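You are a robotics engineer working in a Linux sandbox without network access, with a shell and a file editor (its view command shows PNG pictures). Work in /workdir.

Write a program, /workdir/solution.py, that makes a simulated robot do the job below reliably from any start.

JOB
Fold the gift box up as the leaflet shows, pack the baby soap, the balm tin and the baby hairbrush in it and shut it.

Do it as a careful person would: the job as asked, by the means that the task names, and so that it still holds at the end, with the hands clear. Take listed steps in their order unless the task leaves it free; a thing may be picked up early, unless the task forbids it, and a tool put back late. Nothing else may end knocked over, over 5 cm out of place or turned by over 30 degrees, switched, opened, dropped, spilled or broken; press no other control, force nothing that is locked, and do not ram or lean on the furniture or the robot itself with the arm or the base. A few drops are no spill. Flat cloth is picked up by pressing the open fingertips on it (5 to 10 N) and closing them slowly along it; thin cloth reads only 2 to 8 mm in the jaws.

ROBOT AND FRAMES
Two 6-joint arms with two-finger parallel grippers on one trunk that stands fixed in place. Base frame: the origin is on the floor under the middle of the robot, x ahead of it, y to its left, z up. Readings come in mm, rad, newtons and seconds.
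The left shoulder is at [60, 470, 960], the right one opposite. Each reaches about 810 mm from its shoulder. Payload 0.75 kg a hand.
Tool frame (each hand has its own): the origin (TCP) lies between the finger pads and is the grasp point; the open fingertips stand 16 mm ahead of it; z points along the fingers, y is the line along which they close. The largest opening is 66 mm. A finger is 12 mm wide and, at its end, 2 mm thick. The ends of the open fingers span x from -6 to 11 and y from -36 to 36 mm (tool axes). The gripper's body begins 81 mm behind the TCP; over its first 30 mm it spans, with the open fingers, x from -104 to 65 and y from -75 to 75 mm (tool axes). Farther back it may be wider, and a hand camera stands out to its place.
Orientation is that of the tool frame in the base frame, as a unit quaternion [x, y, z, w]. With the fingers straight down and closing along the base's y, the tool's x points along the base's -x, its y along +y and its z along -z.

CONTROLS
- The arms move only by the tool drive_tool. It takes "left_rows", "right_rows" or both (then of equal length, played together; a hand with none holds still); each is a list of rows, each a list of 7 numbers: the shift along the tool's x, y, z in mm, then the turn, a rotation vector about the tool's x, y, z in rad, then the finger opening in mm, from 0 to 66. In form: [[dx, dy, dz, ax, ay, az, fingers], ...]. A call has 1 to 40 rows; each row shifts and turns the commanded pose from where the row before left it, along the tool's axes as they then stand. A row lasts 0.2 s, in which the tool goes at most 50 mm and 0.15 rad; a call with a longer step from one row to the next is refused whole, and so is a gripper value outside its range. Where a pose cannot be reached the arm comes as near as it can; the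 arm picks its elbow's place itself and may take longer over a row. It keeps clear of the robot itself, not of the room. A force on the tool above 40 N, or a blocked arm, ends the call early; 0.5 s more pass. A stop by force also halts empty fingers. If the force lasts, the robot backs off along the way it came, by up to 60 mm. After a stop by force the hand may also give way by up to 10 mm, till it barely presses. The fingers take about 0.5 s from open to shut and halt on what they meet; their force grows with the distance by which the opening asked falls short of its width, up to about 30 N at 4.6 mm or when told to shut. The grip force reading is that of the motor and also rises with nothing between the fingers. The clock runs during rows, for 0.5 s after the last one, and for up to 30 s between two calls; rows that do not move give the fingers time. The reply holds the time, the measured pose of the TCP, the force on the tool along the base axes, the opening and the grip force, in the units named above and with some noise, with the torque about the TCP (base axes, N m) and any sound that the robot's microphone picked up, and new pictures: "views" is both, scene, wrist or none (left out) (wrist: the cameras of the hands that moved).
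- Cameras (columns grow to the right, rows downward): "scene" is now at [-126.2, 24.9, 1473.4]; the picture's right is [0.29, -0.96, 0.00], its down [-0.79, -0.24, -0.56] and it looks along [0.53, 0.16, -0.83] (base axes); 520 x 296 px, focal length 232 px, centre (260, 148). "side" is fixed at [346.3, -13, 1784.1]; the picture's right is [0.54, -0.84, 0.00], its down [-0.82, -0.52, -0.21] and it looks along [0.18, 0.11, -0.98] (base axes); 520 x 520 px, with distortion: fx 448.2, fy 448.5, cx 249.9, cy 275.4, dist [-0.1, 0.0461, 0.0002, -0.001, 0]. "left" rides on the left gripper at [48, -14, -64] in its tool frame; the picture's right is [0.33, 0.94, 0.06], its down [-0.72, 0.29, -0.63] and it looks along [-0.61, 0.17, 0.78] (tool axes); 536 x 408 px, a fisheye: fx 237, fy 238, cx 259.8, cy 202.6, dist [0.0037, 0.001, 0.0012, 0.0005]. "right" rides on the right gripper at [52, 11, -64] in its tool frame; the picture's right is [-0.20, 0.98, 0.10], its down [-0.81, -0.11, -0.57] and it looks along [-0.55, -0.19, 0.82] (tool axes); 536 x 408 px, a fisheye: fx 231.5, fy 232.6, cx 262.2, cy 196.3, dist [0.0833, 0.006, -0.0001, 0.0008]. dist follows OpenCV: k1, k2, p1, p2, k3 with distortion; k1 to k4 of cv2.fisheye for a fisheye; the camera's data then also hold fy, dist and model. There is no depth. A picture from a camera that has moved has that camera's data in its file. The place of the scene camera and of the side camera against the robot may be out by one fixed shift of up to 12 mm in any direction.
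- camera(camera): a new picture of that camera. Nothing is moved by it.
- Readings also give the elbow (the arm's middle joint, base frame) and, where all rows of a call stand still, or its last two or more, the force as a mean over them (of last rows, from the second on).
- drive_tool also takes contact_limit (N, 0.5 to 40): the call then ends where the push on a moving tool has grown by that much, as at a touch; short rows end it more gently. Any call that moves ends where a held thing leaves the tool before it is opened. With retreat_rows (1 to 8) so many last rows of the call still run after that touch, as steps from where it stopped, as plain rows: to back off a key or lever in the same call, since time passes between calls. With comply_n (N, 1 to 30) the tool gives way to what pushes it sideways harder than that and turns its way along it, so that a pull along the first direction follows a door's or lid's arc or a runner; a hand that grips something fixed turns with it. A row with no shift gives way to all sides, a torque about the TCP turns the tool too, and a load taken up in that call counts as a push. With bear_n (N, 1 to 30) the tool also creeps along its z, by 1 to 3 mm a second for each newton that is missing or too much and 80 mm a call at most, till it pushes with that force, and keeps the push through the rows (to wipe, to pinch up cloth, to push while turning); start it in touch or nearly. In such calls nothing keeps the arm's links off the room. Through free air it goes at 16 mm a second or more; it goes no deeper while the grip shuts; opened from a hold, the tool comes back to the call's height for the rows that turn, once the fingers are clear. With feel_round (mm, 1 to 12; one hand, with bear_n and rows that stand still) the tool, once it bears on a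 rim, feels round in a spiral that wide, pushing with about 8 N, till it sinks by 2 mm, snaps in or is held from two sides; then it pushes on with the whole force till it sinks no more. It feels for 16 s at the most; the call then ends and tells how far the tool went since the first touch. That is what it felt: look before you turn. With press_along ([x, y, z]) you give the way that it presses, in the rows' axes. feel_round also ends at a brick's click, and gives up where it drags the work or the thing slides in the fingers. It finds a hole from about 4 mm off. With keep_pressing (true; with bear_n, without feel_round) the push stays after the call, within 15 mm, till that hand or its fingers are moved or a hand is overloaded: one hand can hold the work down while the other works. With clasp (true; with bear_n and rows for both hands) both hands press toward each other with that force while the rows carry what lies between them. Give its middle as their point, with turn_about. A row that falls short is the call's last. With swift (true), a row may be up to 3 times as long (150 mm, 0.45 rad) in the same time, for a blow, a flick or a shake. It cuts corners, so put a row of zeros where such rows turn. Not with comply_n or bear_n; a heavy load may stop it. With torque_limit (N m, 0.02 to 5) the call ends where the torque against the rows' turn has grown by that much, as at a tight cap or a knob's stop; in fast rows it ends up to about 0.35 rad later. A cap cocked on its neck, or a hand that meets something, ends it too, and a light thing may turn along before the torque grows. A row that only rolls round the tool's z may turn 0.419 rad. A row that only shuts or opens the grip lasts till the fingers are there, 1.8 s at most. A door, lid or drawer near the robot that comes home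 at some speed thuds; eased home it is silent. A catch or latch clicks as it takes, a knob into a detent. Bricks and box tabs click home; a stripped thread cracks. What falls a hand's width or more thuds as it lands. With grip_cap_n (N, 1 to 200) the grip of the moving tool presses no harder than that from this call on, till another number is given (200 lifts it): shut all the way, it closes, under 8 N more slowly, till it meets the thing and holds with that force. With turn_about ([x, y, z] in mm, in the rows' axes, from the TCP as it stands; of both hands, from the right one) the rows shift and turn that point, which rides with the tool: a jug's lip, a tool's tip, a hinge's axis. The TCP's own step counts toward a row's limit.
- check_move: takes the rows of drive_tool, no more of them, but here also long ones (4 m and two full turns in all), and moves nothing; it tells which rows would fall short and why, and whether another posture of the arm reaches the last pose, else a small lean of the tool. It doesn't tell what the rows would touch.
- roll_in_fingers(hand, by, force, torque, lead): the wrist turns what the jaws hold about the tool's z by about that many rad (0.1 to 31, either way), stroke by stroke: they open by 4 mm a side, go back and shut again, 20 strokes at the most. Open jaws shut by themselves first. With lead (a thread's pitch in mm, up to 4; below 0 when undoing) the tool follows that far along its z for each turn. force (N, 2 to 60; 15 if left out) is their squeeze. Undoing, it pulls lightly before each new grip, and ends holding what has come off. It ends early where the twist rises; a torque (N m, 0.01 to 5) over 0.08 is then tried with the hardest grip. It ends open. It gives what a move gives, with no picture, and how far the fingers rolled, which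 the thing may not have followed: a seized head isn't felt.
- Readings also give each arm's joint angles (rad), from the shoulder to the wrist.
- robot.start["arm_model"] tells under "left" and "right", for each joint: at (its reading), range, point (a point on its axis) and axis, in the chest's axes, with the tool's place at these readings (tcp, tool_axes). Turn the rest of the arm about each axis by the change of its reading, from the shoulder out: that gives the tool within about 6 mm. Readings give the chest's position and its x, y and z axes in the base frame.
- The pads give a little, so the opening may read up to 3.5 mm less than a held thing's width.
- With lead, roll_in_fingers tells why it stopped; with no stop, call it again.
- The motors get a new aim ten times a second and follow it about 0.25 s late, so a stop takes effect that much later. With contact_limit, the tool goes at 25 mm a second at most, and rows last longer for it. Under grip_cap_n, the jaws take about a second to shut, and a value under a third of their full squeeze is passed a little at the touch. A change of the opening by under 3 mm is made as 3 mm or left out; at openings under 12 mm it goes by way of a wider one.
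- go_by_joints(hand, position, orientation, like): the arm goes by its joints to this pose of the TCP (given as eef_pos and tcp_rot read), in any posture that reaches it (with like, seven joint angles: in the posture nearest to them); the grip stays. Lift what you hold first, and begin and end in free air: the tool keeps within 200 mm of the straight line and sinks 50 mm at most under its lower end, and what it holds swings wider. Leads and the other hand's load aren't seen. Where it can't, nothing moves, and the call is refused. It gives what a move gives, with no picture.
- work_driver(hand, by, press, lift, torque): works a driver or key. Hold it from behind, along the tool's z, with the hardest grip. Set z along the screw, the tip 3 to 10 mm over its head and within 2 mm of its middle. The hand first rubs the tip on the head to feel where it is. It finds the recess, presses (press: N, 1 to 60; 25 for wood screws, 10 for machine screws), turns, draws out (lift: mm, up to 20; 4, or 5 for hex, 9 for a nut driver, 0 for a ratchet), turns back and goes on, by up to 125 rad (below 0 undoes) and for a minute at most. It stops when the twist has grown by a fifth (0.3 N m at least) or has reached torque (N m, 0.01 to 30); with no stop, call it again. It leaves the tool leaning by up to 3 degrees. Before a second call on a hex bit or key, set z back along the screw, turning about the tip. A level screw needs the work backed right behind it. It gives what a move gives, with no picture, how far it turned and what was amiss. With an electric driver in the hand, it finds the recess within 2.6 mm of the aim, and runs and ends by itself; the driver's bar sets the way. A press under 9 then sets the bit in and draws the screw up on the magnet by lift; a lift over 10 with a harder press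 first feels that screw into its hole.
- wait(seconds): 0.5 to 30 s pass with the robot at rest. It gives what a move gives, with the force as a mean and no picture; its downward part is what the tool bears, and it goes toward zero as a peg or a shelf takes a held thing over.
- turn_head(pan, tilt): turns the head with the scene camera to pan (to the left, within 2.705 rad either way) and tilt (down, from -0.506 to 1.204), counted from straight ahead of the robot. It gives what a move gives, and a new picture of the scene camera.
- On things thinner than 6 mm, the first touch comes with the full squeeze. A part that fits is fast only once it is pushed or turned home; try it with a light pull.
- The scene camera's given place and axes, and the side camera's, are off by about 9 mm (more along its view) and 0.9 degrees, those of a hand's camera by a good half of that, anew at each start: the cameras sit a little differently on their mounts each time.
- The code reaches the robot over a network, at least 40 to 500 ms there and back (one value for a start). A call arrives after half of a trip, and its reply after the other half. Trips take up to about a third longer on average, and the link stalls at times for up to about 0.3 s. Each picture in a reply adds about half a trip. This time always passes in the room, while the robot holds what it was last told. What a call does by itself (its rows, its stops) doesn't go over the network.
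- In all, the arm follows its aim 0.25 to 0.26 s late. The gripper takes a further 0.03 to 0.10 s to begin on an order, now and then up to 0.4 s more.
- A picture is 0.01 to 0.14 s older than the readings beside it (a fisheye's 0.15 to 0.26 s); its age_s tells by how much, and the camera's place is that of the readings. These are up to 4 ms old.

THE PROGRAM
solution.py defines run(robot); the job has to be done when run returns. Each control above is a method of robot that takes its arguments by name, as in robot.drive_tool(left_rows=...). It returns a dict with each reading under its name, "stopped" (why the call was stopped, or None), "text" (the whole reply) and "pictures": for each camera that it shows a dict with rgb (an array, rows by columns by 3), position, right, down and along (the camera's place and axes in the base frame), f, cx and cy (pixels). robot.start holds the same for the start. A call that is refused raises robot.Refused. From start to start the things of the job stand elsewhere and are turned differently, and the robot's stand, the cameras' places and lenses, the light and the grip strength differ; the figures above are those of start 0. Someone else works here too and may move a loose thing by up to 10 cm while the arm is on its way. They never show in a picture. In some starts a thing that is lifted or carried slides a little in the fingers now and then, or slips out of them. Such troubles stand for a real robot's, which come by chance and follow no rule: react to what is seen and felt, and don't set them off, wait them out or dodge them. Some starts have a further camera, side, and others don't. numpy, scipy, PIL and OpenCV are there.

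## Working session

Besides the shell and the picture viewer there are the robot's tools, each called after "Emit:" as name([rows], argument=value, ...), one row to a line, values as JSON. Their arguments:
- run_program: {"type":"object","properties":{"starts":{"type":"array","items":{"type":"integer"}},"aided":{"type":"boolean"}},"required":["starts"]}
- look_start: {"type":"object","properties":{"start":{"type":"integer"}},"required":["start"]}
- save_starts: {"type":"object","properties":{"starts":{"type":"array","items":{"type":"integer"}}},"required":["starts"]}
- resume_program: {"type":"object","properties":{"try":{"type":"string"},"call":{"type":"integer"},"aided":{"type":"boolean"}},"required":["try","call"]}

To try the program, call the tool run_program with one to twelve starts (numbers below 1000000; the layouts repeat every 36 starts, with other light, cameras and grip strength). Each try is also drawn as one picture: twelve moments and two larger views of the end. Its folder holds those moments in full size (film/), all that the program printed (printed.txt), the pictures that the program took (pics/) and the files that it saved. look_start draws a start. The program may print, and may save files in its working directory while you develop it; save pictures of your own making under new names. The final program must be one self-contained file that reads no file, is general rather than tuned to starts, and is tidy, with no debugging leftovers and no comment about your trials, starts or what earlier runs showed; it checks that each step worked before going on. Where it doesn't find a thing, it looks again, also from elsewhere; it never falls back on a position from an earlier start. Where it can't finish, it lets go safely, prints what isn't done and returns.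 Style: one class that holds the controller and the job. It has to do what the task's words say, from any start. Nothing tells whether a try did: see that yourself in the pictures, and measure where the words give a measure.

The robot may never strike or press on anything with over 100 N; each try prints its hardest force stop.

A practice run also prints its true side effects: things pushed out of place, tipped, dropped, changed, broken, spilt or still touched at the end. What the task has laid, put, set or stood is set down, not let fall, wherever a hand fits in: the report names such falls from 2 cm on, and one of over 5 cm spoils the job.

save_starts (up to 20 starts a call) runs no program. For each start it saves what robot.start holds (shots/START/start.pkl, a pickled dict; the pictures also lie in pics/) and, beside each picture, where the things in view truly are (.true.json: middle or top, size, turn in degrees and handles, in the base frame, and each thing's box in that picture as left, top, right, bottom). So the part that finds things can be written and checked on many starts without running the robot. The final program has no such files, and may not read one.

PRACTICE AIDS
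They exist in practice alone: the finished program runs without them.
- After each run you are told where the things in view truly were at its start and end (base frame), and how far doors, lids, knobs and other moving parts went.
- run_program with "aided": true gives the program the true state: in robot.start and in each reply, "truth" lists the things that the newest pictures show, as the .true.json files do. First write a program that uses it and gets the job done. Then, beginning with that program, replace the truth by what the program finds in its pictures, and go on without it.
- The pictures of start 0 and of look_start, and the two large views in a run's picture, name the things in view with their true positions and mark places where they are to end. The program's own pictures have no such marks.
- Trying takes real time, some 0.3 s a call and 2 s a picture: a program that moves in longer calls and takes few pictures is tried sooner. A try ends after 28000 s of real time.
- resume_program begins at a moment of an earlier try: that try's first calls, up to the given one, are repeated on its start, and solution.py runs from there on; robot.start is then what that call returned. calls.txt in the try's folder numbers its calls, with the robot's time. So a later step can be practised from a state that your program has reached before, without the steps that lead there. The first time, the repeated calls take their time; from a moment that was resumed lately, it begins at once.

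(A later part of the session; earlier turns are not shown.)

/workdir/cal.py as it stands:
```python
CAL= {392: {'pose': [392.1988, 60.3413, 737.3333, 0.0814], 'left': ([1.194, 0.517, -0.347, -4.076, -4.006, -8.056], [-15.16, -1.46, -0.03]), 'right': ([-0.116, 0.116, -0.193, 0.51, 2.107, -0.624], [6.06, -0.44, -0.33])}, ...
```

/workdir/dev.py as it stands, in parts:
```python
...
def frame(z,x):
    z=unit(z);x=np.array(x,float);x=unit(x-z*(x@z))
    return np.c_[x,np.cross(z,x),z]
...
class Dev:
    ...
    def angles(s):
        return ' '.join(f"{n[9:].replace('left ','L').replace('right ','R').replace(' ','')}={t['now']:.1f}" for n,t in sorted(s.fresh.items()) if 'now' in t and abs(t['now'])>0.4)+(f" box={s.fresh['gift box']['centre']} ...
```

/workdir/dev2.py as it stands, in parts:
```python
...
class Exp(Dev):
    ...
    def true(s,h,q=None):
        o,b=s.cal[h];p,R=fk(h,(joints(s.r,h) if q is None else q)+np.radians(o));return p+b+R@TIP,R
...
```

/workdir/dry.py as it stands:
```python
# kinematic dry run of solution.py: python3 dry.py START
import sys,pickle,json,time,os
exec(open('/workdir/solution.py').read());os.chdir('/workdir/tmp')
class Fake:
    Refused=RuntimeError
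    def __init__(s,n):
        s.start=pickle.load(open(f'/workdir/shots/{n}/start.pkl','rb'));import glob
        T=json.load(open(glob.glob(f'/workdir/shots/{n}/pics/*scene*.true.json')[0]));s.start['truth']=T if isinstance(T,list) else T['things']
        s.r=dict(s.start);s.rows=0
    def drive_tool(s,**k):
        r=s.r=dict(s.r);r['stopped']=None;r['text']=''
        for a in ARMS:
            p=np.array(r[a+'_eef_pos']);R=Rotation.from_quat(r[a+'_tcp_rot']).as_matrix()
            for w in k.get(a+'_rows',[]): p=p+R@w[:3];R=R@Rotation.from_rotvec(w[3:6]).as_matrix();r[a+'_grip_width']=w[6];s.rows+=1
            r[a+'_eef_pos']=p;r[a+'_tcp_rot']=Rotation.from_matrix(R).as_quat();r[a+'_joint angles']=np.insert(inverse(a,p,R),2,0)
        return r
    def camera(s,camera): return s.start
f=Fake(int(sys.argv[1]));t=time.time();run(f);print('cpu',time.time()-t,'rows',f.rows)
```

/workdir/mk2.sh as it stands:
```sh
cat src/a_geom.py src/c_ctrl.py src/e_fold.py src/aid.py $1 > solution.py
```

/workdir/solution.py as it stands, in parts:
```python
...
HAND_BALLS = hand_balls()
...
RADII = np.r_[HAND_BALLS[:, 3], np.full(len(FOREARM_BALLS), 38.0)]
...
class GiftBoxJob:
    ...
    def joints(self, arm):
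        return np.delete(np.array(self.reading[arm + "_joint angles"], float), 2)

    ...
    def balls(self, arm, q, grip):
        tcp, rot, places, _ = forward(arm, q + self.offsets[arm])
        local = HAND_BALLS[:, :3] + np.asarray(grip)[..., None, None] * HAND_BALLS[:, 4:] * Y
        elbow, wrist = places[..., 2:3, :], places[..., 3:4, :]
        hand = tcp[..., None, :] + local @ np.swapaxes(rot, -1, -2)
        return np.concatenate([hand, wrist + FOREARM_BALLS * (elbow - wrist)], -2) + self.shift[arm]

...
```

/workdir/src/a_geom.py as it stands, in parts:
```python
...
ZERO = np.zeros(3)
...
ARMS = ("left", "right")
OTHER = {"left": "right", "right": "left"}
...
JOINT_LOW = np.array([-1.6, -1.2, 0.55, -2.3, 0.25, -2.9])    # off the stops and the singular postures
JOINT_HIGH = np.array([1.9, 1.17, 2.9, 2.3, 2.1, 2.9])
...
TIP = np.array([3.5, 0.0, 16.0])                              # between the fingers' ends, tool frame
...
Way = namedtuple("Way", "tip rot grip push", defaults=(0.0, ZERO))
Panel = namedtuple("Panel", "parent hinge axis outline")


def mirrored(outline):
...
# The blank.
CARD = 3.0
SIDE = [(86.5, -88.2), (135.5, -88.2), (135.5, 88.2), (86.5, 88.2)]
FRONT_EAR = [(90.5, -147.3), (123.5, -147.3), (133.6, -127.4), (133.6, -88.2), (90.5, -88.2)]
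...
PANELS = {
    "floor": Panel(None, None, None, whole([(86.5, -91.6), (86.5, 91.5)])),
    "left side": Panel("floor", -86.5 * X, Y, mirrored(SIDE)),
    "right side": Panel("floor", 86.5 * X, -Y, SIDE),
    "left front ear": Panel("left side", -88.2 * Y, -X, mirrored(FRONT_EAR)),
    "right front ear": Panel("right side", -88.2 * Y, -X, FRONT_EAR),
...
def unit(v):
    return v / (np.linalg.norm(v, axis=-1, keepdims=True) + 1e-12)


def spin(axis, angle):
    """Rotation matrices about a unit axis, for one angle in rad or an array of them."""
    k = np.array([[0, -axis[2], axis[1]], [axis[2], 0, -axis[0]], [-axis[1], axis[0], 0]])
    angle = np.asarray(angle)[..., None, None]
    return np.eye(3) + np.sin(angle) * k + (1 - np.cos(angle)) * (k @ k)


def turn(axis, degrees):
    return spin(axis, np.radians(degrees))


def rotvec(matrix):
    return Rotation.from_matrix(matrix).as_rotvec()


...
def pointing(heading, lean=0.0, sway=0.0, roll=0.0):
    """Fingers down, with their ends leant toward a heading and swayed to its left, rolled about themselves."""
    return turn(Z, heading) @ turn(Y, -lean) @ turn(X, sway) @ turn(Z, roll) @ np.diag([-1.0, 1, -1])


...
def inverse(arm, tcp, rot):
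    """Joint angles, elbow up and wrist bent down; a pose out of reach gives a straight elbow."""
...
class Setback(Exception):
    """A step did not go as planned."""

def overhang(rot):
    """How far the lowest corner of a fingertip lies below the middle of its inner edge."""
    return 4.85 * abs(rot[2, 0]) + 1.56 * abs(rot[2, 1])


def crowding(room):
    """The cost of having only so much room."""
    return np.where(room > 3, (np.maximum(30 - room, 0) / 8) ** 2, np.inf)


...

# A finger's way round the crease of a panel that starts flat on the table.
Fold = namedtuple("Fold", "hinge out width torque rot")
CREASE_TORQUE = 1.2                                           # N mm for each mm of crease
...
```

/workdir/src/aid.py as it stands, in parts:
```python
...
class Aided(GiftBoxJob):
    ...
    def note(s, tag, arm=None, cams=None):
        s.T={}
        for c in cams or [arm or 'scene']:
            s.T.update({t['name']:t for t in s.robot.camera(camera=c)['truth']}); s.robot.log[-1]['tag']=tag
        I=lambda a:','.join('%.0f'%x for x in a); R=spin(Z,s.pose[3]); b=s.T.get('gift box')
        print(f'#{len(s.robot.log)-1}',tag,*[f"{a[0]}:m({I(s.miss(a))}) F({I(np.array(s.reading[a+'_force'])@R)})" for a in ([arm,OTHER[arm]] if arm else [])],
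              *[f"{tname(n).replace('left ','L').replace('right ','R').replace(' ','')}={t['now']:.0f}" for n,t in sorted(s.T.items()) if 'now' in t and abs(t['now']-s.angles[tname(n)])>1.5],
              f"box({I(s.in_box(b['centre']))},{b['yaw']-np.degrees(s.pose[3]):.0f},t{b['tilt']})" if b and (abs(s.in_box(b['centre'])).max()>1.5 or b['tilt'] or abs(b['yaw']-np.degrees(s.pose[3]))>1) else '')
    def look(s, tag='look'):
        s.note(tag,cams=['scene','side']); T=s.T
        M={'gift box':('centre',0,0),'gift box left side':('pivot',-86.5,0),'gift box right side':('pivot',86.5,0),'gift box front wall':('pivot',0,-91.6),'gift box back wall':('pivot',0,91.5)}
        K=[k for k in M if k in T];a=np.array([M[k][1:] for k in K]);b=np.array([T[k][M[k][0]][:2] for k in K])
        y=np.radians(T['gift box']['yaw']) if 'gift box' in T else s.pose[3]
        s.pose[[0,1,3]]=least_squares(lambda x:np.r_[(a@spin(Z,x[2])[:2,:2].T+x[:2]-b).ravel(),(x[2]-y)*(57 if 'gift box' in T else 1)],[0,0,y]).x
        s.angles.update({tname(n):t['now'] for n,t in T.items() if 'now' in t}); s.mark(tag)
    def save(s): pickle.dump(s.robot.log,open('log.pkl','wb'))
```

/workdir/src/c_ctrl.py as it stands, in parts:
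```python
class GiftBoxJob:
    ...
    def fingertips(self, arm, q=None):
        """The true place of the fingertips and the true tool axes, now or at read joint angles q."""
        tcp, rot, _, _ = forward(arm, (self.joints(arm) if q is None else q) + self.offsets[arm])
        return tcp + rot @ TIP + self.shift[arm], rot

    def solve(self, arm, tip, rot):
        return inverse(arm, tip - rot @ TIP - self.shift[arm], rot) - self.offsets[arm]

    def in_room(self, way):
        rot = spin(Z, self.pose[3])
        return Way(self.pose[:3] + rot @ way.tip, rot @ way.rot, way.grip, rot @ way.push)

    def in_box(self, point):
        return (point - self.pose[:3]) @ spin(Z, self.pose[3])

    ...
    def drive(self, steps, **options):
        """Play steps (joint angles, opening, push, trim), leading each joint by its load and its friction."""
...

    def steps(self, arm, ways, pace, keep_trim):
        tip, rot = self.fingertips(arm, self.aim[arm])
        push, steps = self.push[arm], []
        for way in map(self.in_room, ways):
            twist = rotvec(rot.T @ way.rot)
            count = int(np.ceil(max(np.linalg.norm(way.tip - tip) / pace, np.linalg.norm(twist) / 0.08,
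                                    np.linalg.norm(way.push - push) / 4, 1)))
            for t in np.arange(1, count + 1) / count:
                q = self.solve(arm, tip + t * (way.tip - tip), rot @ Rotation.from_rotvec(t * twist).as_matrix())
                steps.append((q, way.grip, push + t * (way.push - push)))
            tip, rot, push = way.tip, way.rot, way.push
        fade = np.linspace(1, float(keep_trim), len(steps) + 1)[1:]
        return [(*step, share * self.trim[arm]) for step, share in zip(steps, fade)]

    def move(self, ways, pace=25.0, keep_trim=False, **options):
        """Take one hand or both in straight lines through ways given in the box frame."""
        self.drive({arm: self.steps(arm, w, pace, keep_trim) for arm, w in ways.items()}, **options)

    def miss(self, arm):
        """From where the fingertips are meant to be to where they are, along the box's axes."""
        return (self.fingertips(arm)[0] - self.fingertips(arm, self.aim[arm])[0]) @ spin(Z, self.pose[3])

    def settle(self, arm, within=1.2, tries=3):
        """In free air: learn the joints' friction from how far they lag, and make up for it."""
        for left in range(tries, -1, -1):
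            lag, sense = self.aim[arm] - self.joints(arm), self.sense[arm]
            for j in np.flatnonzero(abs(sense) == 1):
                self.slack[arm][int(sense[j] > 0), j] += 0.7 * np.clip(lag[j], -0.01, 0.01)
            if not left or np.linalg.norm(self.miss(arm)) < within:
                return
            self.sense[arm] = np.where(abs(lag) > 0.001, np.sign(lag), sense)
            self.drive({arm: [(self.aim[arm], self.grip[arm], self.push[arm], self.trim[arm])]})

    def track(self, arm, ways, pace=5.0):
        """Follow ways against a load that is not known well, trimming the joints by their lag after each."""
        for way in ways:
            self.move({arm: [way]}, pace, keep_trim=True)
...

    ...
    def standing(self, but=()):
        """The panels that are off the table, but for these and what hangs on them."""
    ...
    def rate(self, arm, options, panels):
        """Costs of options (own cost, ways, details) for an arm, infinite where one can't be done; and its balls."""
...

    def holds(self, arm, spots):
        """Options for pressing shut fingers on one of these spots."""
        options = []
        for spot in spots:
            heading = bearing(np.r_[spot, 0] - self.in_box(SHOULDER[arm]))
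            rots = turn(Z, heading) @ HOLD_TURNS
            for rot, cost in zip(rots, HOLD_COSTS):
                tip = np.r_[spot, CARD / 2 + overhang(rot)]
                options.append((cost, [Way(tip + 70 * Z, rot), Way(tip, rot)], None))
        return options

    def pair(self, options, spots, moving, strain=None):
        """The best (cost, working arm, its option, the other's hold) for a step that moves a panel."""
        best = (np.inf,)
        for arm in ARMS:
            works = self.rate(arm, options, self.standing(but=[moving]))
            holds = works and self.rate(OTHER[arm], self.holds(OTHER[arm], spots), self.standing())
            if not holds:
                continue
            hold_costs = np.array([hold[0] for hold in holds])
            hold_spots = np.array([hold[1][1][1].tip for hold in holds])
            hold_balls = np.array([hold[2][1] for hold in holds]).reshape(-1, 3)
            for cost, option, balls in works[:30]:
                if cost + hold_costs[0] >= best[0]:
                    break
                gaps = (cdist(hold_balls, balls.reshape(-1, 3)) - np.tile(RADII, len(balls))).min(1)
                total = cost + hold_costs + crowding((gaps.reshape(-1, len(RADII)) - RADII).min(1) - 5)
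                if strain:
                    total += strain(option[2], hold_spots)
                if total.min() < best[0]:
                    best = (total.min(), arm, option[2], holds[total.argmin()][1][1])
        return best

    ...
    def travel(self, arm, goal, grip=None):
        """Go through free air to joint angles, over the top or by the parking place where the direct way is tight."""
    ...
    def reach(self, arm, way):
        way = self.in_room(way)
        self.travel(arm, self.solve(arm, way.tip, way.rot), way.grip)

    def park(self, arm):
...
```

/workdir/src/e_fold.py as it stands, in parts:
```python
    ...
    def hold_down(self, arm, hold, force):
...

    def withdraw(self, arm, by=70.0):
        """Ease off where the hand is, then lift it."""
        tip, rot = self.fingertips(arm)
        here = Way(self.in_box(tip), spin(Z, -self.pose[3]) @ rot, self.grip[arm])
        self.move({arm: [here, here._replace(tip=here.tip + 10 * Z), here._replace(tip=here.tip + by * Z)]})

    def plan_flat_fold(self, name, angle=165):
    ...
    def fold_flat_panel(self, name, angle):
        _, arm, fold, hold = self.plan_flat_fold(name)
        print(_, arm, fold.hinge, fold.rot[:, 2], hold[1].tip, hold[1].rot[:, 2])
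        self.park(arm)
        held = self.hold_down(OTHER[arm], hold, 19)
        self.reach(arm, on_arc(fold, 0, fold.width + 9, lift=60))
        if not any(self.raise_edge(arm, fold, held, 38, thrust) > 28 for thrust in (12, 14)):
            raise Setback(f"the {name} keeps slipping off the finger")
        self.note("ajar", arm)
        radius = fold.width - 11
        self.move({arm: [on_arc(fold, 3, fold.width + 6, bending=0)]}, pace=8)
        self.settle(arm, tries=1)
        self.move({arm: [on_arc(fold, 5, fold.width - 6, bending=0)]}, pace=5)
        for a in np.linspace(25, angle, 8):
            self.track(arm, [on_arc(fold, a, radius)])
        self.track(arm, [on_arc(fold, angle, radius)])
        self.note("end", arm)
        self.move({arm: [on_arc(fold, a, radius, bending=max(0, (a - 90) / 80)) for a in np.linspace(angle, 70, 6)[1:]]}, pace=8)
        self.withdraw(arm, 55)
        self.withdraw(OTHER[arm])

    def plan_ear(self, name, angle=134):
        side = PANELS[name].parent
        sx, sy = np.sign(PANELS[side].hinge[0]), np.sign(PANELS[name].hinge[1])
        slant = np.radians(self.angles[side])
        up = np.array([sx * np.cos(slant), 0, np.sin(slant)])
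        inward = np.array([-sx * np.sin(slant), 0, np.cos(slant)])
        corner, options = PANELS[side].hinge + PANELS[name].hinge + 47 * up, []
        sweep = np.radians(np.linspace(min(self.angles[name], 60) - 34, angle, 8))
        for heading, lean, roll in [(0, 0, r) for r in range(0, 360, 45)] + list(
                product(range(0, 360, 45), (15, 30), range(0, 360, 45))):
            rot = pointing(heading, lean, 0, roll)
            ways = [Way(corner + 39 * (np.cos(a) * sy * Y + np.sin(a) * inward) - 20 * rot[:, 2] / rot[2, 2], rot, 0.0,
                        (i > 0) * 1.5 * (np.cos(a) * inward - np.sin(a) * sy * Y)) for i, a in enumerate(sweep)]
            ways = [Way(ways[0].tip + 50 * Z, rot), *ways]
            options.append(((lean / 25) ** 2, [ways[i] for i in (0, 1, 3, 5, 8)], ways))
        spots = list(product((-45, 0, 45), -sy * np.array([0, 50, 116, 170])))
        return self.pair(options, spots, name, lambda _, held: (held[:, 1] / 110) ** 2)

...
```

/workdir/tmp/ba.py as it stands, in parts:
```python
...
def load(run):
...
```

```bash
cd /workdir && export OMP_NUM_THREADS=1
python3 - <<'E'
import re
p='src/a_geom.py';s=open(p).read()
s=s.replace('''def crowding(room):''','''def finger_section(rot, up, height):
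    """The corners of the shut fingers' section at this height over their tip, from the tip."""
    corners = np.array(list(product((-4.85, 4.85), (-1.56, 1.56), (0,)))) @ rot.T
    edges = np.array(list(product((-0.349, 0.209), (-0.416, 0.416), (-1,)))) @ rot.T
    return corners + edges * np.maximum((height - corners @ up) / np.maximum(edges @ up, 0.1), 0)[:, None]


def outline_of(thing):
    """Points all over the top of a loose thing."""
    grid = np.array(list(product(np.linspace(-0.5, 0.5, 7), (-0.5, 0, 0.5), (0.5,))))
    return thing.centre + (grid * thing.size) @ turn(Z, thing.heading).T


def crowding(room):''')
s=s.replace('''Panel = namedtuple("Panel", "parent hinge axis outline")
''','''Panel = namedtuple("Panel", "parent hinge axis outline")
Thing = namedtuple("Thing", "centre heading size")
''')
open(p,'w').write(s)
p='src/c_ctrl.py';s=open(p).read()
s=s.replace('''    def holds(self, arm, spots):
        """Options for pressing shut fingers on one of these spots."""''','''    def holds(self, arm, spots, adjust=lambda tip, rot: tip):
        """Options for pressing shut fingers on one of these spots; adjust may move a spot, or rule it out."""''')
s=s.replace('''                tip = np.r_[spot, CARD / 2 + overhang(rot)]
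                options.append((cost, [Way(tip + 70 * Z, rot), Way(tip, rot)], None))''','''                tip = adjust(np.array([*spot, CARD / 2 + overhang(rot)]), rot)
                if tip is not None:
                    options.append((cost, [Way(tip + 70 * Z, rot), Way(tip, rot)], None))''')
s=s.replace("def pair(self, options, spots, moving, strain=None):","def pair(self, options, spots, moving, strain=None, propped=None):")
s=s.replace('''            holds = works and self.rate(OTHER[arm], self.holds(OTHER[arm], spots), self.standing())
''','''            holds = works and self.rate(OTHER[arm], self.holds(OTHER[arm], spots, propped),
                                        [name for name in self.standing() if name != propped])
''')
s=s.replace('''    def holds(self, arm, spots, adjust=lambda tip, rot: tip):
        """Options for pressing shut fingers on one of these spots; adjust may move a spot, or rule it out."""''','''    def side_axes(self, side):
        """The way up a side wall from its crease, and the way in from its face."""
        rot = turn(PANELS[side].axis, self.angles[side])
        return rot @ unit(PANELS[side].hinge), rot @ Z

    def holds(self, arm, spots, propped=None):
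        """Options for pressing shut fingers on one of these spots, moved over to prop a side wall if one is named."""''')
s=s.replace('''                tip = adjust(np.array([*spot, CARD / 2 + overhang(rot)]), rot)
                if tip is not None:
                    options.append((cost, [Way(tip + 70 * Z, rot), Way(tip, rot)], None))''','''                tip = np.array([*spot, CARD / 2 + overhang(rot)])
                if propped:
                    up, inward = self.side_axes(propped)
                    section = tip + finger_section(rot, up, WALL - tip[2]) - PANELS[propped].hinge
                    tip[0] -= ((section @ inward).min() - CARD / 2) / inward[0]
                if not propped or abs(tip[0]) < 78:
                    options.append((cost, [Way(tip + 70 * Z, rot), Way(tip, rot)], None))''')
open(p,'w').write(s)
p='src/a_geom.py';s=open(p).read()
s=s.replace("CARD = 3.0\n","CARD, WALL = 3.0, 49.0\n")
open(p,'w').write(s)
p='src/e_fold.py';s=open(p).read()
s=s[:s.index("    def plan_ear")]+'''    def plan_ear(self, name, angle=142):
        side = PANELS[name].parent
        (up, inward), out = self.side_axes(side), unit(PANELS[name].hinge)
        crease, options = PANELS[side].hinge + PANELS[name].hinge + 29 * up, []
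        sweep = np.radians(np.linspace(self.angles[name] - 18, angle, 10))
        for rot, cost in zip(ANY_TURNS, ANY_COSTS):
            ends = np.vstack([finger_section(rot, up, 18), finger_section(rot, up, -5)])
            ways = []
            for a in sweep:
                radial, ahead = np.cos(a) * out + np.sin(a) * inward, np.cos(a) * inward - np.sin(a) * out
                tip = crease + (38 - ends.mean(0) @ radial) * radial - ((ends @ ahead).max() + CARD / 2) * ahead
                ways.append(Way(tip, rot, 0.0, 1.4 * ahead * bool(ways)))
            ways = [Way(ways[0].tip + 50 * Z, rot), *ways]
            options.append((cost, ways[:2] + ways[4::3], ways))
        return self.pair(options, [(0, -out[1] * y) for y in (35, 65)], name, propped=side)

    def fold_ear(self, name):
        _, arm, ways, hold = self.plan_ear(name)
        print(_, arm, ways[0].rot[:, 2], hold[1].tip, hold[1].rot[:, 2])
        self.park(arm)
        self.hold_down(OTHER[arm], hold, 10)
        self.reach(arm, ways[0])
        self.settle(arm, within=2.5)
        self.move({arm: ways[1:2]}, pace=15)
        self.note("down", arm)
        for i in (2, 4, 6, 8):
            self.move({arm: ways[i:i + 2]}, pace=7)
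            self.note("ear", arm)
        self.track(arm, ways[-1:] * 2, pace=7)
        self.note("ear", arm)
        self.move({arm: [way._replace(push=ZERO) for way in ways[-2:-7:-1]]}, pace=12)
        self.withdraw(arm, 55)
        self.withdraw(OTHER[arm])

    # ---- Sliding the box over the table

    def plan_stroke(self, arm, spots, step):
        """The best way to press on one of these spots and carry it along with a step of the box's pose."""
        shift, options = step[:3] @ spin(Z, self.pose[3]), []
        for cost, (above, down), _ in self.holds(arm, spots):
            tips = [spin(Z, t * step[3]) @ down.tip + t * shift for t in np.linspace(0, 1, 4)]
            pushes = DRAG_FORCE * (0.5 * unit(np.gradient(tips, axis=0)) - Z)
            ways = [above, *[Way(tip, down.rot, 0.0, push) for tip, push in zip(tips, pushes)]]
            options.append((cost + abs(down.tip[1] - spots[0][1]) / 40 + abs(down.tip[0]) / 40, ways, None))
        rated = self.rate(arm, options, self.standing())
        return rated[0][1][1] if rated else None

    def plan_slide(self, gap):
        """Strokes that take the box some of the way: of both hands, which can turn it too, else of one."""
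        flat = set(PANELS) - set(self.standing())
        ends = {"right": (("inner wall", -170), ("front wall", -116), ("floor", -30), ("floor", 40)),
                "left": (("flap", 333), ("lid", 280), ("lid", 220))}
        spots = {arm: [(x, y) for name, y in ends[arm] if name in flat for x in (0, -40)] for arm in ARMS}
        for share in (1, 0.6):
            strokes = {arm: self.plan_stroke(arm, spots[arm], share * gap) for arm in ARMS}
            if all(strokes.values()):
                return strokes
        for share, arm in product((1, 0.6, 0.3), ARMS):
            stroke = self.plan_stroke(arm, [(0, 116), (0, 0), (0, 228)], share * gap * [1, 1, 0, 0])
            if stroke:
                return {arm: stroke}
        raise Setback("the box is out of reach")

    def slide_box(self, goal):
        for _ in range(8):
            gap = (goal - self.pose) * [1, 1, 0, 1]
            if np.hypot(*gap[:2]) < 9 and abs(gap[3]) < 0.045:
                return
            strokes = self.plan_slide(gap)
            print(gap, {a: w[1].tip for a, w in strokes.items()})
            for arm in ARMS:
                self.park(arm)
            for arm, ways in strokes.items():
                self.hold_down(arm, ways[:2], DRAG_FORCE)
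            self.move({arm: ways[1:2] for arm, ways in strokes.items()})
            self.move({arm: ways[2:] for arm, ways in strokes.items()}, pace=6)
            self.note("slid", arm)
            self.withdraw(*strokes)
            self.look()
        raise Setback("the box does not slide as it should")
'''
s=s.replace('''    def withdraw(self, arm, by=70.0):
        """Ease off where the hand is, then lift it."""
        tip, rot = self.fingertips(arm)
        here = Way(self.in_box(tip), spin(Z, -self.pose[3]) @ rot, self.grip[arm])
        self.move({arm: [here, here._replace(tip=here.tip + 10 * Z), here._replace(tip=here.tip + by * Z)]})
''','''    def here(self, arm):
        tip, rot = self.fingertips(arm)
        return Way(self.in_box(tip), spin(Z, -self.pose[3]) @ rot, self.grip[arm])

    def withdraw(self, *arms, by=70.0):
        """Ease off where the hands are, then lift them."""
        self.move({arm: [shifted(self.here(arm), lift * Z) for lift in (0, 10, by)] for arm in arms})
''').replace("self.withdraw(arm, 55)","self.withdraw(arm, by=55)")
open(p,'w').write(s)
p='src/a_geom.py';s=open(p).read()
s=s.replace('''def overhang(rot):''','''def shifted(way, by):
    return way._replace(tip=way.tip + by)


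def overhang(rot):''')
s=s.replace('''
# A finger's way round''','''ANY_POSTURES = np.array([(heading, lean, 0, roll) for lean in (0, 15, 30, 42) for roll in range(0, 360, 45)
                         for heading in range(0, 360, 30 if lean else 360)]).T
ANY_TURNS, ANY_COSTS = pointing(*ANY_POSTURES), (ANY_POSTURES[1] / 25) ** 2
DRAG_FORCE = 12.0

# A finger's way round''')
open(p,'w').write(s)
p='src/c_ctrl.py';s=open(p).read()
a=s.index("    def steps(self");b=s.index("    def miss(self")
s=s[:a]+'''    def move(self, ways, pace=25.0, keep_trim=False, **options):
        """Take one hand, or both in step, in straight lines through ways given in the box frame."""
        last = {arm: Way(*self.fingertips(arm, self.aim[arm]), push=self.push[arm]) for arm in ways}
        steps = {arm: [] for arm in ways}
        for goals in zip(*ways.values()):
            goals = dict(zip(ways, map(self.in_room, goals)))
            twists = {arm: rotvec(last[arm].rot.T @ way.rot) for arm, way in goals.items()}
            count = int(np.ceil(max(max(np.linalg.norm(way.tip - last[arm].tip) / pace, np.linalg.norm(twists[arm]) / 0.08,
                                        np.linalg.norm(way.push - last[arm].push) / 4, 1) for arm, way in goals.items())))
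            for (arm, way), t in product(goals.items(), np.arange(1, count + 1) / count):
                tip, rot, _, push = last[arm]
                q = self.solve(arm, tip + t * (way.tip - tip), rot @ Rotation.from_rotvec(t * twists[arm]).as_matrix())
                steps[arm].append((q, way.grip, push + t * (way.push - push)))
            last = goals
        for arm, path in steps.items():
            fade = np.linspace(1, float(keep_trim), len(path) + 1)[1:]
            steps[arm] = [(*step, share * self.trim[arm]) for step, share in zip(path, fade)]
        self.drive(steps, **options)

'''+s[b:]
open(p,'w').write(s)
E
python3 - <<'E'
import pickle
L=pickle.load(open('/workdir/runs/025_start32/log.pkl','rb'))
for t in L[-2]['r']['truth']:
    if 'gift' not in t['name'] or 'lid' in t['name'] or 'inner' in t['name'] or 'top' in t['name']: print(t)
E
```

```text
{'name': 'baby soap', 'centre': [346.0, -157.0, 750.0], 'size': [71.0, 46.0, 23.0], 'yaw': 79.0, 'tilt': 0, 'foot_top_z': [738.0, 761.0]}
{'name': 'balm tin', 'centre': [319.0, -75.0, 748.0], 'size': [46.0, 46.0, 21.0], 'yaw': 162.0, 'tilt': 0, 'foot_top_z': [738.0, 759.0]}
{'name': 'baby hairbrush', 'centre': [639.0, -236.0, 748.0], 'size': [122.0, 34.0, 20.0], 'yaw': 158.0, 'tilt': 0, 'foot_top_z': [738.0, 758.0]}
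{'name': 'gift box wall top', 'centre': [503.0, -34.0, 740.0], 'moves': 'turns', 'axis': [-0.96, -0.28, 0.0], 'pivot': [502.0, -31.0, 740.0], 'now': 0.0, 'shut_open': [90.0, 0.0]}
{'name': 'gift box inner wall', 'centre': [511.0, -60.0, 740.0], 'handles': [[516.0, -76.0, 740.0]], 'moves': 'turns', 'axis': [-0.96, -0.28, 0.0], 'pivot': [504.0, -37.0, 740.0], 'now': 0.0, 'shut_open': [90.0, 0.0]}
{'name': 'gift box lid', 'centre': [398.0, 322.0, 740.0], 'moves': 'turns', 'axis': [0.96, 0.28, 0.0], 'pivot': [423.0, 239.0, 740.0], 'now': -0.1, 'shut_open': [90.0, 0.0]}
```

```bash
cd /workdir && cat > tmp/it.py <<'E'
import json,glob,os,numpy as np
D=[]
for st in sorted(map(int,os.listdir('shots'))):
    T={}
    for f in glob.glob(f'shots/{st}/pics/*.true.json'):
        t=json.load(open(f));t=t if isinstance(t,list) else t['things']
        T.update({x['name']:x for x in t})
    b=T['gift box'];s=f"{st} B({b['centre'][0]:.0f},{b['centre'][1]:.0f},{b['yaw']:.0f})"
    for n in('baby soap','balm tin','baby hairbrush'):
        t=T.get(n)
        if not t: s+=' -';continue
        c=t['centre'];d=min(np.hypot(c[0]-60,c[1]-470),np.hypot(c[0]-60,c[1]+470));D.append(d)
        s+=f" {n[5]}({c[0]:.0f},{c[1]:.0f},{t['yaw']:.0f}{'T%d'%t['tilt'] if t['tilt'] else ''}){'*%d'%d if d>590 else ''}"
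    print(s)
print(np.percentile(D,[50,75,90,100]),[n for n in T if 'gift' not in n])
E
python3 tmp/it.py
```

```text
0 B(522,224,-8) s(442,-89,162) t(439,-16,-110)*591 h(566,-224,98)
1 B(514,229,2) s(423,-15,-74) t(344,0,-46) h(570,-155,33)*599
2 B(236,357,3) s(406,-70,87) t(359,114,8) h(505,53,-86)*609
3 B(487,36,-6) s(311,-304,-60) t(305,-159,-95) h(569,-261,-168)
4 B(519,183,-4) s(393,-56,-100) t(338,-164,52) h(471,-284,104)
5 B(298,101,25) s(567,-121,147)*615 t(562,-212,-131) h(603,46,82)*688
6 B(440,76,-24) s(308,-125,122) t(457,-188,37) h(615,-53,-53)*694
7 B(481,206,8) s(249,-45,-8) t(381,-65,137) h(481,-169,-27)
8 B(402,373,13) s(348,19,-55) t(355,-60,56) h(481,46,37)*597
9 B(385,133,-22) s(330,-313,-120) t(385,-248,-62) h(587,-222,140)
10 B(457,162,-33) s(398,-198,-48) t(308,-98,-126) h(631,-112,-50)*673
11 B(388,321,29) s(290,43,77) t(286,-54,-76) h(575,79,2)*646
12 B(367,269,-25) s(301,-88,90) t(364,-12,66) h(396,-142,-32)
13 B(489,308,-8) s(583,-31,43)*682 t(387,80,80) h(382,-33,150)
14 B(420,139,40) s(541,-210,-11) t(422,-203,104) h(303,-136,-102)
15 B(402,341,25) s(338,72,-100) t(286,-47,97) h(621,100,166)*672
16 B(470,182,15) s(467,-102,67) t(348,-249,111) h(614,-257,-152)*593
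17 B(429,244,-11) s(459,-35,61)*590 t(479,-201,120) h(317,-52,-146)
18 B(343,221,-4) s(353,-39,117) t(348,-127,73) h(506,29,21)*627
19 B(447,256,-15) s(444,-86,-55) t(393,-22,-114) h(530,-111,96)*591
20 B(346,266,-41) s(343,31,-66) t(413,-68,23) h(505,32,105)*624
21 B(413,292,-22) s(402,-174,115) t(335,-27,148) h(570,36,11)*669
22 B(451,173,10) s(402,-113,-65) t(417,-255,-143) h(557,-218,143)
23 B(427,271,7) s(330,-30,-103) t(508,-14,-30)*639 h(525,-208,-112)
24 B(363,221,3) s(478,-105,-79) t(322,-75,-63) h(533,-14,152)*657
25 B(366,357,0) s(355,-81,140) t(480,111,-96) h(551,-108,-180)*610
26 B(392,60,5) s(384,-190,-95) t(253,-188,-15) h(520,-233,85)
27 B(401,158,-6) s(316,-126,115) t(496,-125,2) h(629,84,81)*687
28 B(417,281,47) s(401,-74,96) t(297,-58,-43) h(528,-59,-63)*622
29 B(457,220,11) s(372,-91,156) t(296,106,111) h(511,-57,-113)*611
30 B(448,255,-22) s(525,25,66)*643 t(411,-12,136) h(434,-156,-25)
31 B(309,390,-9) s(488,-38,-14)*608 t(275,20,113) h(427,117,158)
32 B(457,95,14) s(346,-157,79) t(319,-75,162) h(639,-236,158)*624
33 B(430,196,6) s(342,-104,160) t(263,-75,-80) h(497,-104,-169)
34 B(445,242,45) s(394,-80,-141) t(311,-207,-152) h(668,-119,167)*702
35 B(371,126,4) s(466,-284,80) t(319,-122,-130) h(633,-150,-95)*656
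36 B(522,224,-8) s(442,-89,162) t(439,-16,-110)*591 h(566,-224,98)
37 B(514,229,2) s(423,-15,-74) t(344,0,-46) h(570,-155,33)*599
38 B(236,357,3) s(406,-70,87) t(359,114,8) h(505,53,-86)*609
39 B(487,36,-6) s(311,-304,-60) t(305,-159,-95) h(569,-261,-168)
72 B(522,224,-8) s(442,-89,162) t(439,-16,-110)*591 h(566,-223,98)
1000 B(417,281,47) s(401,-75,96) t(297,-58,-43) h(528,-59,-63)*622
1001 B(457,220,11) s(372,-91,156) t(296,105,111) h(511,-57,-113)*611
1002 B(448,255,-22) s(525,25,66)*643 t(411,-12,136) h(434,-156,-25)
50001 B(430,196,6) s(342,-104,160) t(263,-75,-80) h(497,-104,-169)
50002 B(445,242,45) s(394,-80,-141) t(311,-207,-152) h(668,-119,167)*702
[528.88183936 591.12097926 640.56146008 702.04344595] ['baby soap', 'balm tin', 'baby hairbrush']
```

```bash
cd /workdir && export OMP_NUM_THREADS=1 && cat > src/g_pack.py <<'E'

    # ---- Carrying the loose things

    def plan_carry(self, name, places):
        """The best arm, grasp and release that take a thing to one of these places (cost, x, y, heading)."""
        thing = self.things.pop(name)
        centre, heading = self.in_box(thing.centre), thing.heading - np.degrees(self.pose[3])
        grasps = []
        for about, lean, sway in product(range(0, 360, 30 if name == "tin" else 180), range(-40, 41, 10), (-10, 0, 10)):
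            rot = pointing(heading + about, lean, sway)
            opening = min(66.0, thing.size[1] + 20)
            height = 2 + overhang(rot) + opening / 2 * abs(rot[2, 1])
            tip = np.r_[centre[:2], 13] + rot[:, 2] * (height - 13) / rot[2, 2]
            grasp = Way(tip, rot, opening)
            grasps.append(((lean / 25) ** 2 + (sway / 8) ** 2, [shifted(grasp, 80 * Z), grasp], None))
        best = (np.inf,)
        for arm in ARMS:
            options = []
            for (cost, (_, (_, grasp), _), _), (own, x, y, turned) in product(self.rate(arm, grasps, self.standing())[:40], places):
                rot = turn(Z, turned - heading)
                release = Way(rot @ (grasp.tip - centre) + [x, y, centre[2]], rot @ grasp.rot, thing.size[1] + 9)
                options.append((cost + own, [shifted(release, 80 * Z), release], (grasp, release)))
            for cost, option, _ in self.rate(arm, options, self.standing())[:1]:
                best = min(best, (cost, arm, *option[2]), key=lambda b: b[0])
        self.things[name] = thing
        return best

    def carry(self, name, places):
        _, arm, grasp, release = self.plan_carry(name, places)
        print(name, _, arm, grasp.rot[:, 2], release.tip)
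        self.park(OTHER[arm])
        self.reach(arm, shifted(grasp, 80 * Z))
        self.move({arm: [shifted(grasp, 28 * Z)]})
        self.settle(arm, within=2)
        self.move({arm: [grasp]}, pace=10)
        self.move({arm: [grasp._replace(grip=0.0)] * 6}, grip_cap_n=9)
        print(self.reading[arm + "_grip_width"])
        held, placed = grasp._replace(grip=0.0), release._replace(grip=0.0)
        self.things.pop(name)
        self.move({arm: [shifted(held, 15 * Z), shifted(held, 80 * Z)]}, pace=15)
        self.reach(arm, shifted(placed, 80 * Z))
        self.settle(arm, within=2.5)
        self.move({arm: [shifted(placed, 12 * Z), placed._replace(push=-1.5 * Z)]}, pace=12)
        print(self.reading[arm + "_grip_width"], self.miss(arm))
        self.move({arm: [release] * 3}, grip_cap_n=200)
        self.withdraw(arm, by=80)
E
sed -i 's#src/e_fold.py#src/e_fold.py src/g_pack.py#' mk2.sh
python3 - <<'E'
p='src/c_ctrl.py';s=open(p).read()
s=s.replace('''        rot = spin(Z, self.pose[3])
        tips = np.array([[way.tip''','''        if not options:
            return []
        rot = spin(Z, self.pose[3])
        tips = np.array([[way.tip''')
open(p,'w').write(s)
p='src/aid.py';s=open(p).read()
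s=s.replace('''        s.angles.update({tname''','''        s.things.update({k:Thing(np.array(T[n]['centre']),T[n]['yaw'],np.array(T[n]['size'])) for k,n in(('soap','baby soap'),('tin','balm tin'),('brush','baby hairbrush')) if n in T})
        s.angles.update({tname''')
open(p,'w').write(s)
E
cat > x.py <<'E'
def run(robot):
    j=Aided(robot)
    try:
        j.look('0')
        for n,xy in (('soap',(400,-270)),('tin',(490,-260))):
            j.carry(n,[(0,*j.in_box(np.r_[xy,0])[:2],h) for h in range(0,360,45)]); j.look(n)
        j.slide_box(np.array([450,50,0,np.radians(8)])); j.look('moved')
        for n in ('right side','left side'):
            j.fold_flat_panel(n,143); j.look(n)
        for n in ('left front ear','right front ear','left back ear','right back ear'):
            j.fold_ear(n); j.look(n)
    finally: j.save()
E
sed -i '/self.note(f"{angle:.0f}/d' src/e_fold.py; sh mk2.sh x.py; python3 -c "
import re
s=open('solution.py').read()
compile(s,'s','exec')"; timeout 100 python3 dry.py 32 2>&1 | head -30
```

```text
#2 0 
== mark 0 2
soap 0.013612500000000007 right [ 0.  0. -1.] [-143.37 -340.49    2.  ]
0.0
0.0 [-1.04 -0.36 -1.17]
#17 soap 
== mark soap 17
tin 0.013612499999997661 right [ 0.  0. -1.] [ -53.62 -352.5     2.  ]
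0.0
0.0 [-1.21 -0.28 -1.63]
#28 tin 
== mark tin 28
[ -7.   -45.02  -0.    -0.1 ] {'left': array([  0. , 333. ,   1.5]), 'right': array([   0.  , -170.  ,    2.76])}
#44 slid r:m(-3,-12,-8) F(-1,0,-0) l:m(-5,-6,-3) F(-1,1,0) 
#47 look 
== mark look 47
[ -7.   -45.02  -0.    -0.1 ] {'left': array([  0. , 333. ,   1.5]), 'right': array([   0.  , -170.  ,    2.76])}
#60 slid r:m(2,-9,-1) F(-1,0,-0) l:m(-5,-8,-1) F(-1,1,0) 
#63 look 
== mark look 63
[ -7.   -45.02  -0.    -0.1 ] {'left': array([  0. , 333. ,   1.5]), 'right': array([   0.  , -170.  ,    2.76])}
#75 slid r:m(4,-8,0) F(-1,0,-0) l:m(-4,-8,-1) F(-1,1,0) 
#78 look 
== mark look 78
[ -7.   -45.02  -0.    -0.1 ] {'left': array([  0. , 333. ,   1.5]), 'right': array([   0.  , -170.  ,    2.76])}
#90 slid r:m(5,-8,1) F(-1,0,-0) l:m(-4,-8,-0) F(-1,1,0) 
#93 look 
== mark look 93
[ -7.   -45.02  -0.    -0.1 ] {'left': array([  0. , 333. ,   1.5]), 'right': array([   0.  , -170.  ,    2.76])}
#105 slid r:m(5,-8,1) F(-1,0,-0) l:m(-4,-8,-0) F(-1,1,0) 
```

Emit:
run_program(starts=[32], aided=true)

```text
start 32: the program crashed; ended at 246 s after 147 calls; force stops 0; side effects: none; picture: runs/026_start32/film.png
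truly, at the start (base frame, mm): gift box middle [457.0, 95.0, 740.0], turned 14.0 degrees; baby soap middle [346.0, -157.0, 750.0], turned 79.0 degrees; gift box inside top [457.0, 97.0, 741.0], turned 14.0 degrees; balm tin middle [319.0, -75.0, 748.0], turned 162.0 degrees; baby hairbrush middle [639.0, -236.0, 748.0], turned 158.0 degrees; gift box left side middle [349.0, 68.0, 740.0], turned to 0.0 degrees (shut 90.0, open 0.0); gift box left back ear middle [322.0, 181.0, 740.0], turned to 0.0 degrees (shut 90.0, open 0.0); gift box left front ear middle [378.0, -46.0, 740.0], turned to -0.0 degrees (shut 90.0, open 0.0); gift box inner wall middle [498.0, -72.0, 740.0], turned to 0.0 degrees (shut 90.0, open 0.0); gift box back wall middle [429.0, 208.0, 740.0], turned to -0.0 degrees (shut 90.0, open 0.0); gift box front wall middle [485.0, -18.0, 740.0], turned to -0.0 degrees (shut 90.0, open 0.0); gift box wall top middle [492.0, -45.0, 740.0], turned to -0.0 degrees (shut 90.0, open 0.0); gift box right side middle [565.0, 122.0, 740.0], turned to 0.0 degrees (shut 90.0, open 0.0); gift box left lid wing middle [304.0, 294.0, 740.0], turned to 0.0 degrees (shut 90.0, open 0.0); gift box lid middle [402.0, 315.0, 740.0], turned to 0.0 degrees (shut 90.0, open 0.0); gift box right back ear middle [537.0, 234.0, 740.0], turned to 0.0 degrees (shut 90.0, open 0.0)
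truly, at the end (base frame, mm): gift box middle [459.0, 64.0, 740.0], turned 12.0 degrees; baby soap middle [402.0, -270.0, 750.0], turned 13.0 degrees; gift box inside top [459.0, 65.0, 741.0], turned 12.0 degrees; balm tin middle [489.0, -260.0, 748.0], turned -30.0 degrees; baby hairbrush middle [639.0, -236.0, 748.0], turned 158.0 degrees; gift box left side middle [369.0, 44.0, 764.0], turned to 76.2 degrees (shut 90.0, open 0.0); gift box left front ear middle [416.0, -44.0, 770.0], turned to 73.5 degrees (shut 90.0, open 0.0); gift box left back ear middle [344.0, 157.0, 763.0], turned to -0.9 degrees (shut 90.0, open 0.0); gift box wall top middle [490.0, -77.0, 740.0], turned to -0.0 degrees (shut 90.0, open 0.0); gift box inner wall middle [496.0, -104.0, 740.0], turned to 0.0 degrees (shut 90.0, open 0.0); gift box front wall middle [484.0, -50.0, 740.0], turned to 0.0 degrees (shut 90.0, open 0.0); gift box back wall middle [435.0, 177.0, 740.0], turned to -0.0 degrees (shut 90.0, open 0.0); gift box right side middle [549.0, 83.0, 764.0], turned to 76.4 degrees (shut 90.0, open 0.0); gift box right front ear middle [575.0, -31.0, 763.0], turned to -1.1 degrees (shut 90.0, open 0.0); gift box right back ear middle [525.0, 197.0, 763.0], turned to -1.1 degrees (shut 90.0, open 0.0); gift box left lid wing middle [311.0, 268.0, 740.0], turned to 0.0 degrees (shut 90.0, open 0.0)
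truly, parts that move: gift box left side turns from 90 (shut) to 0 (open) degrees: 0 at the start, 0 to 140.8 on the way, 76.2 at the end; gift box left back ear turns from 90 (shut) to 0 (open) degrees: 0 at the start, -12.8 to 0 on the way, -0.9 at the end; gift box left front ear turns from 90 (shut) to 0 (open) degrees: -0 at the start, -12.8 to 130.7 on the way, 73.5 at the end; gift box inner wall turns from 90 (shut) to 0 (open) degrees: 0 at the start, 0 to 0.1 on the way, 0 at the end; gift box back wall turns from 90 (shut) to 0 (open) degrees: -0 at the start, -0 to 0.1 on the way, -0 at the end; gift box front wall turns from 90 (shut) to 0 (open) degrees: -0 at the start, -0 to 0.1 on the way, 0 at the end; gift box wall top turns from 90 (shut) to 0 (open) degrees: -0 at the start, -0.1 to -0 on the way, -0 at the end; gift box right side turns from 90 (shut) to 0 (open) degrees: 0 at the start, 0 to 135.7 on the way, 76.4 at the end
t [ 0.  0. -1.] [ -53.59 -352.41    2.  ]
44.6
44.6 [-2.13  1.35 -2.  ]
#26 tin 
== mark tin 26
[ -6.96 -44.97  -0.    -0.1 ] {'left': array([  0. , 333. ,   1.5]), 'right': array([   0.  , -170.  ,    2.76])}
#42 slid r:m(3,-3,-1) F(5,3,5) l:m(-5,-4,-1) F(-2,1,2) box(-11,-40,0,-4,t0)
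#45 look box(-11,-40,0,-4,t0)
== mark look 45
#47 moved 
== mark moved 47
5.018184293659423 left [86.5 70.   0. ] [-0.12 -0.53 -0.84] [-50.    70.     3.77] [ 0.32  0.38 -0.87]
#62 edge l:m(-0,1,1) F(17,-4,2) r:m(-1,2,-1) F(-15,-9,22) box(1,3,0,0,t0)
#67 ajar l:m(-5,-0,2) F(-4,3,1) r:m(1,3,-2) F(-0,1,19) Rside=8 box(4,5,0,1,t0)
#80 end l:m(4,-1,5) F(5,-1,4) r:m(-1,4,-2) F(-1,1,16) Rbackear=-2 Rfrontear=-3 Rside=136 box(4,7,0,2,t0)
#85 right side Rside=76 box(4,8,0,2,t0)
== mark right side 85
6.64689593318959 right [-86.5 -35.    0. ] [ 0.13  0.28 -0.95] [20.    0.    2.75] [-0.22 -0.43 -0.88]
#98 edge r:m(-0,-1,-1) F(-15,-3,9) l:m(-1,1,-0) F(5,3,23) 
#105 ajar r:m(0,2,1) F(-3,-2,0) l:m(-1,1,-1) F(-1,2,23) Lside=21 
#118 end r:m(-3,0,-2) F(-10,-4,7) l:m(-0,2,-1) F(-1,2,21) Lbackear=-13 Lfrontear=-13 Lside=141 
#123 left side Lside=77 
== mark left side 123
2.434328711427159 right [ 0.    0.26 -0.97] [-72.66  35.     1.5 ] [ 0.  0. -1.]
#131 down r:m(-2,1,0) F(0,-1,1) l:m(-0,2,1) F(-1,3,19) 
#133 ear r:m(-1,2,-0) F(-4,-1,1) l:m(-0,2,1) F(-1,3,18) Lfrontear=15 
#135 ear r:m(-2,5,1) F(-4,-2,1) l:m(-0,2,1) F(-2,2,18) Lfrontear=53 
#137 ear r:m(-2,4,0) F(-4,-2,1) l:m(-0,2,1) F(-1,3,20) Lfrontear=92 
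#139 ear r:m(-3,3,-1) F(-4,-4,1) l:m(-0,2,1) F(0,3,21) Lfrontear=129 
   ! 140 right hand out of reach, approached as far as the arm can: row 1 (row 1: the arm would meet the other arm; short by 5.0 mm and 0.0 rad)
   ! 141 right hand out of reach, approached as far as the arm can: row 1 (row 1: the arm would meet the other arm; short by 5.0 mm and 0.0 rad)
#142 ear r:m(2,-6,0) F(-3,-3,1) l:m(-1,2,1) F(-1,3,20) Lfrontear=131 
#147 left front ear Lfrontear=74 
== mark left front ear 147
Traceback (most recent call last):
  File "solution.py", line 742, in run
    j.fold_ear(n); j.look(n)
    ~~~~~~~~~~^^^
  File "solution.py", line 576, in fold_ear
    _, arm, ways, hold = self.plan_ear(name)
    ^^^^^^^^^^^^^^^^^^
ValueError: not enough values to unpack (expected 4, got 1)
```

```bash
cd /workdir && export OMP_NUM_THREADS=1 && cat > tmp/ld.py <<'E'
import sys,pickle,glob
exec(open('/workdir/solution.py').read())
def load(run,tag):
    global L
    L=pickle.load(open(glob.glob(f'/workdir/runs/{run}*')[0]+'/log.pkl','rb'))
    class R: start=L[0]['r'];Refused=Exception
    return Aided(R,(run,tag))
E
cat > tmp/t.py <<'E'
exec(open('/workdir/tmp/ld.py').read())
j=load('026','left front ear')
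j.reading=L[138]['r']
A,B=[j.balls(a,j.joints(a),0.) for a in ARMS]
d=cdist(A,B)-RADII-RADII[:,None];print(d.min(),np.unravel_index(d.argmin(),d.shape),len(HAND_BALLS))
o,sh=j.offsets,j.shift
j.offsets={a:np.zeros(6) for a in ARMS};j.shift={a:np.zeros(3) for a in ARMS}
A,B=[j.balls(a,j.joints(a),0.) for a in ARMS]
d=cdist(A,B)-RADII-RADII[:,None];print(d.min(),np.unravel_index(d.argmin(),d.shape))
j.offsets,j.shift=o,sh
r0=j.rate
def rate(arm,opt,p):
    r=r0(arm,opt,p);print(arm,len(opt),len(r),[round(x[0],1) for x in r[:5]]);return r
j.rate=rate
t=time.time()
for n in('right front ear','right back ear','left back ear'): print(n,j.plan_ear(n)[:2],time.time()-t)
E
python3 tmp/t.py; head -12 runs/026*/printed.txt
```

```text
31.7306860424314 (np.int64(12), np.int64(12)) 20
26.534183056112155 (np.int64(18), np.int64(12))
left 296 0 []
right 296 0 []
right front ear (inf,) 0.06862115859985352
left 296 129 [np.float64(0.0), np.float64(0.0), np.float64(0.0), np.float64(0.0), np.float64(0.0)]
right 61 1 [np.float64(15.7)]
right 296 0 []
right back ear (np.float64(15.664138658590195), 'left') 0.14521217346191406
left 296 190 [np.float64(0.0), np.float64(0.0), np.float64(0.0), np.float64(0.0), np.float64(0.0)]
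right 192 50 [np.float64(1.8), np.float64(2.0), np.float64(2.8), np.float64(3.1), np.float64(3.2)]
right 296 5 [np.float64(10.2), np.float64(10.7), np.float64(10.9), np.float64(13.9), np.float64(14.2)]
left 175 92 [np.float64(0.2), np.float64(0.3), np.float64(0.3), np.float64(0.3), np.float64(0.4)]
left back ear (np.float64(3.731535697966464), 'left') 0.27471160888671875
#2 0 
== mark 0 2
soap 0.013612500000000007 right [ 0.  0. -1.] [-143.37 -340.49    2.  ]
45.1
45.1 [-0.71 -0.27 -0.66]
#14 soap 
== mark soap 14
tin 0.013612499999995316 right [ 0.  0. -1.] [ -53.59 -352.41    2.  ]
44.6
44.6 [-2.13  1.35 -2.  ]
#26 tin 
== mark tin 26
```

```bash
cd /workdir && export OMP_NUM_THREADS=1 && cat > x2.py <<'E'
def run(robot):
    j=Aided(robot);rng=np.random.default_rng(0);out=[]
    for a in ARMS: j.offsets[a]*=0;j.shift[a]*=0
    for k in range(5):
        j.park('right')
        j.travel('left',j.solve('left',np.array([380,30,860.]),pointing(-52,[0,30,15,0,30][k],0,[0,90,-120,135,0][k])))
        j.travel('right',j.solve('right',np.array([380,-280,900.]),pointing(30)))
        n=0
        while n<36:
            R=pointing(45,rng.uniform(-10,45),rng.uniform(-25,25),rng.uniform(-150,150));a=rng.uniform(-0.9,0.9)
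            d=np.array([np.sin(a),np.cos(a),0]);e=np.array([380,30,860+rng.uniform(-50,120)])-R@TIP;p=e-290*d
            q=inverse('right',np.array([p,e-80*d]),np.array([R,R]))
            if np.minimum(q-JOINT_LOW,JOINT_HIGH-q).min()<0: continue
            n+=1;cp,cR=j.command['right']
            rows=[[*map(float,(p-cp)@cR),*map(float,rotvec(cR.T@R)),0.]]+[[*map(float,7*d@R),0,0,0,0.]]*39
            t=robot.check_move(right_rows=rows)['text']
            out.append((j.joints('left'),p,d,R,t))
    print(out[0][-1][:900]);pickle.dump(out,open('cm.pkl','wb'))
E
sh mk2.sh x2.py
```

```text
(no output)
```

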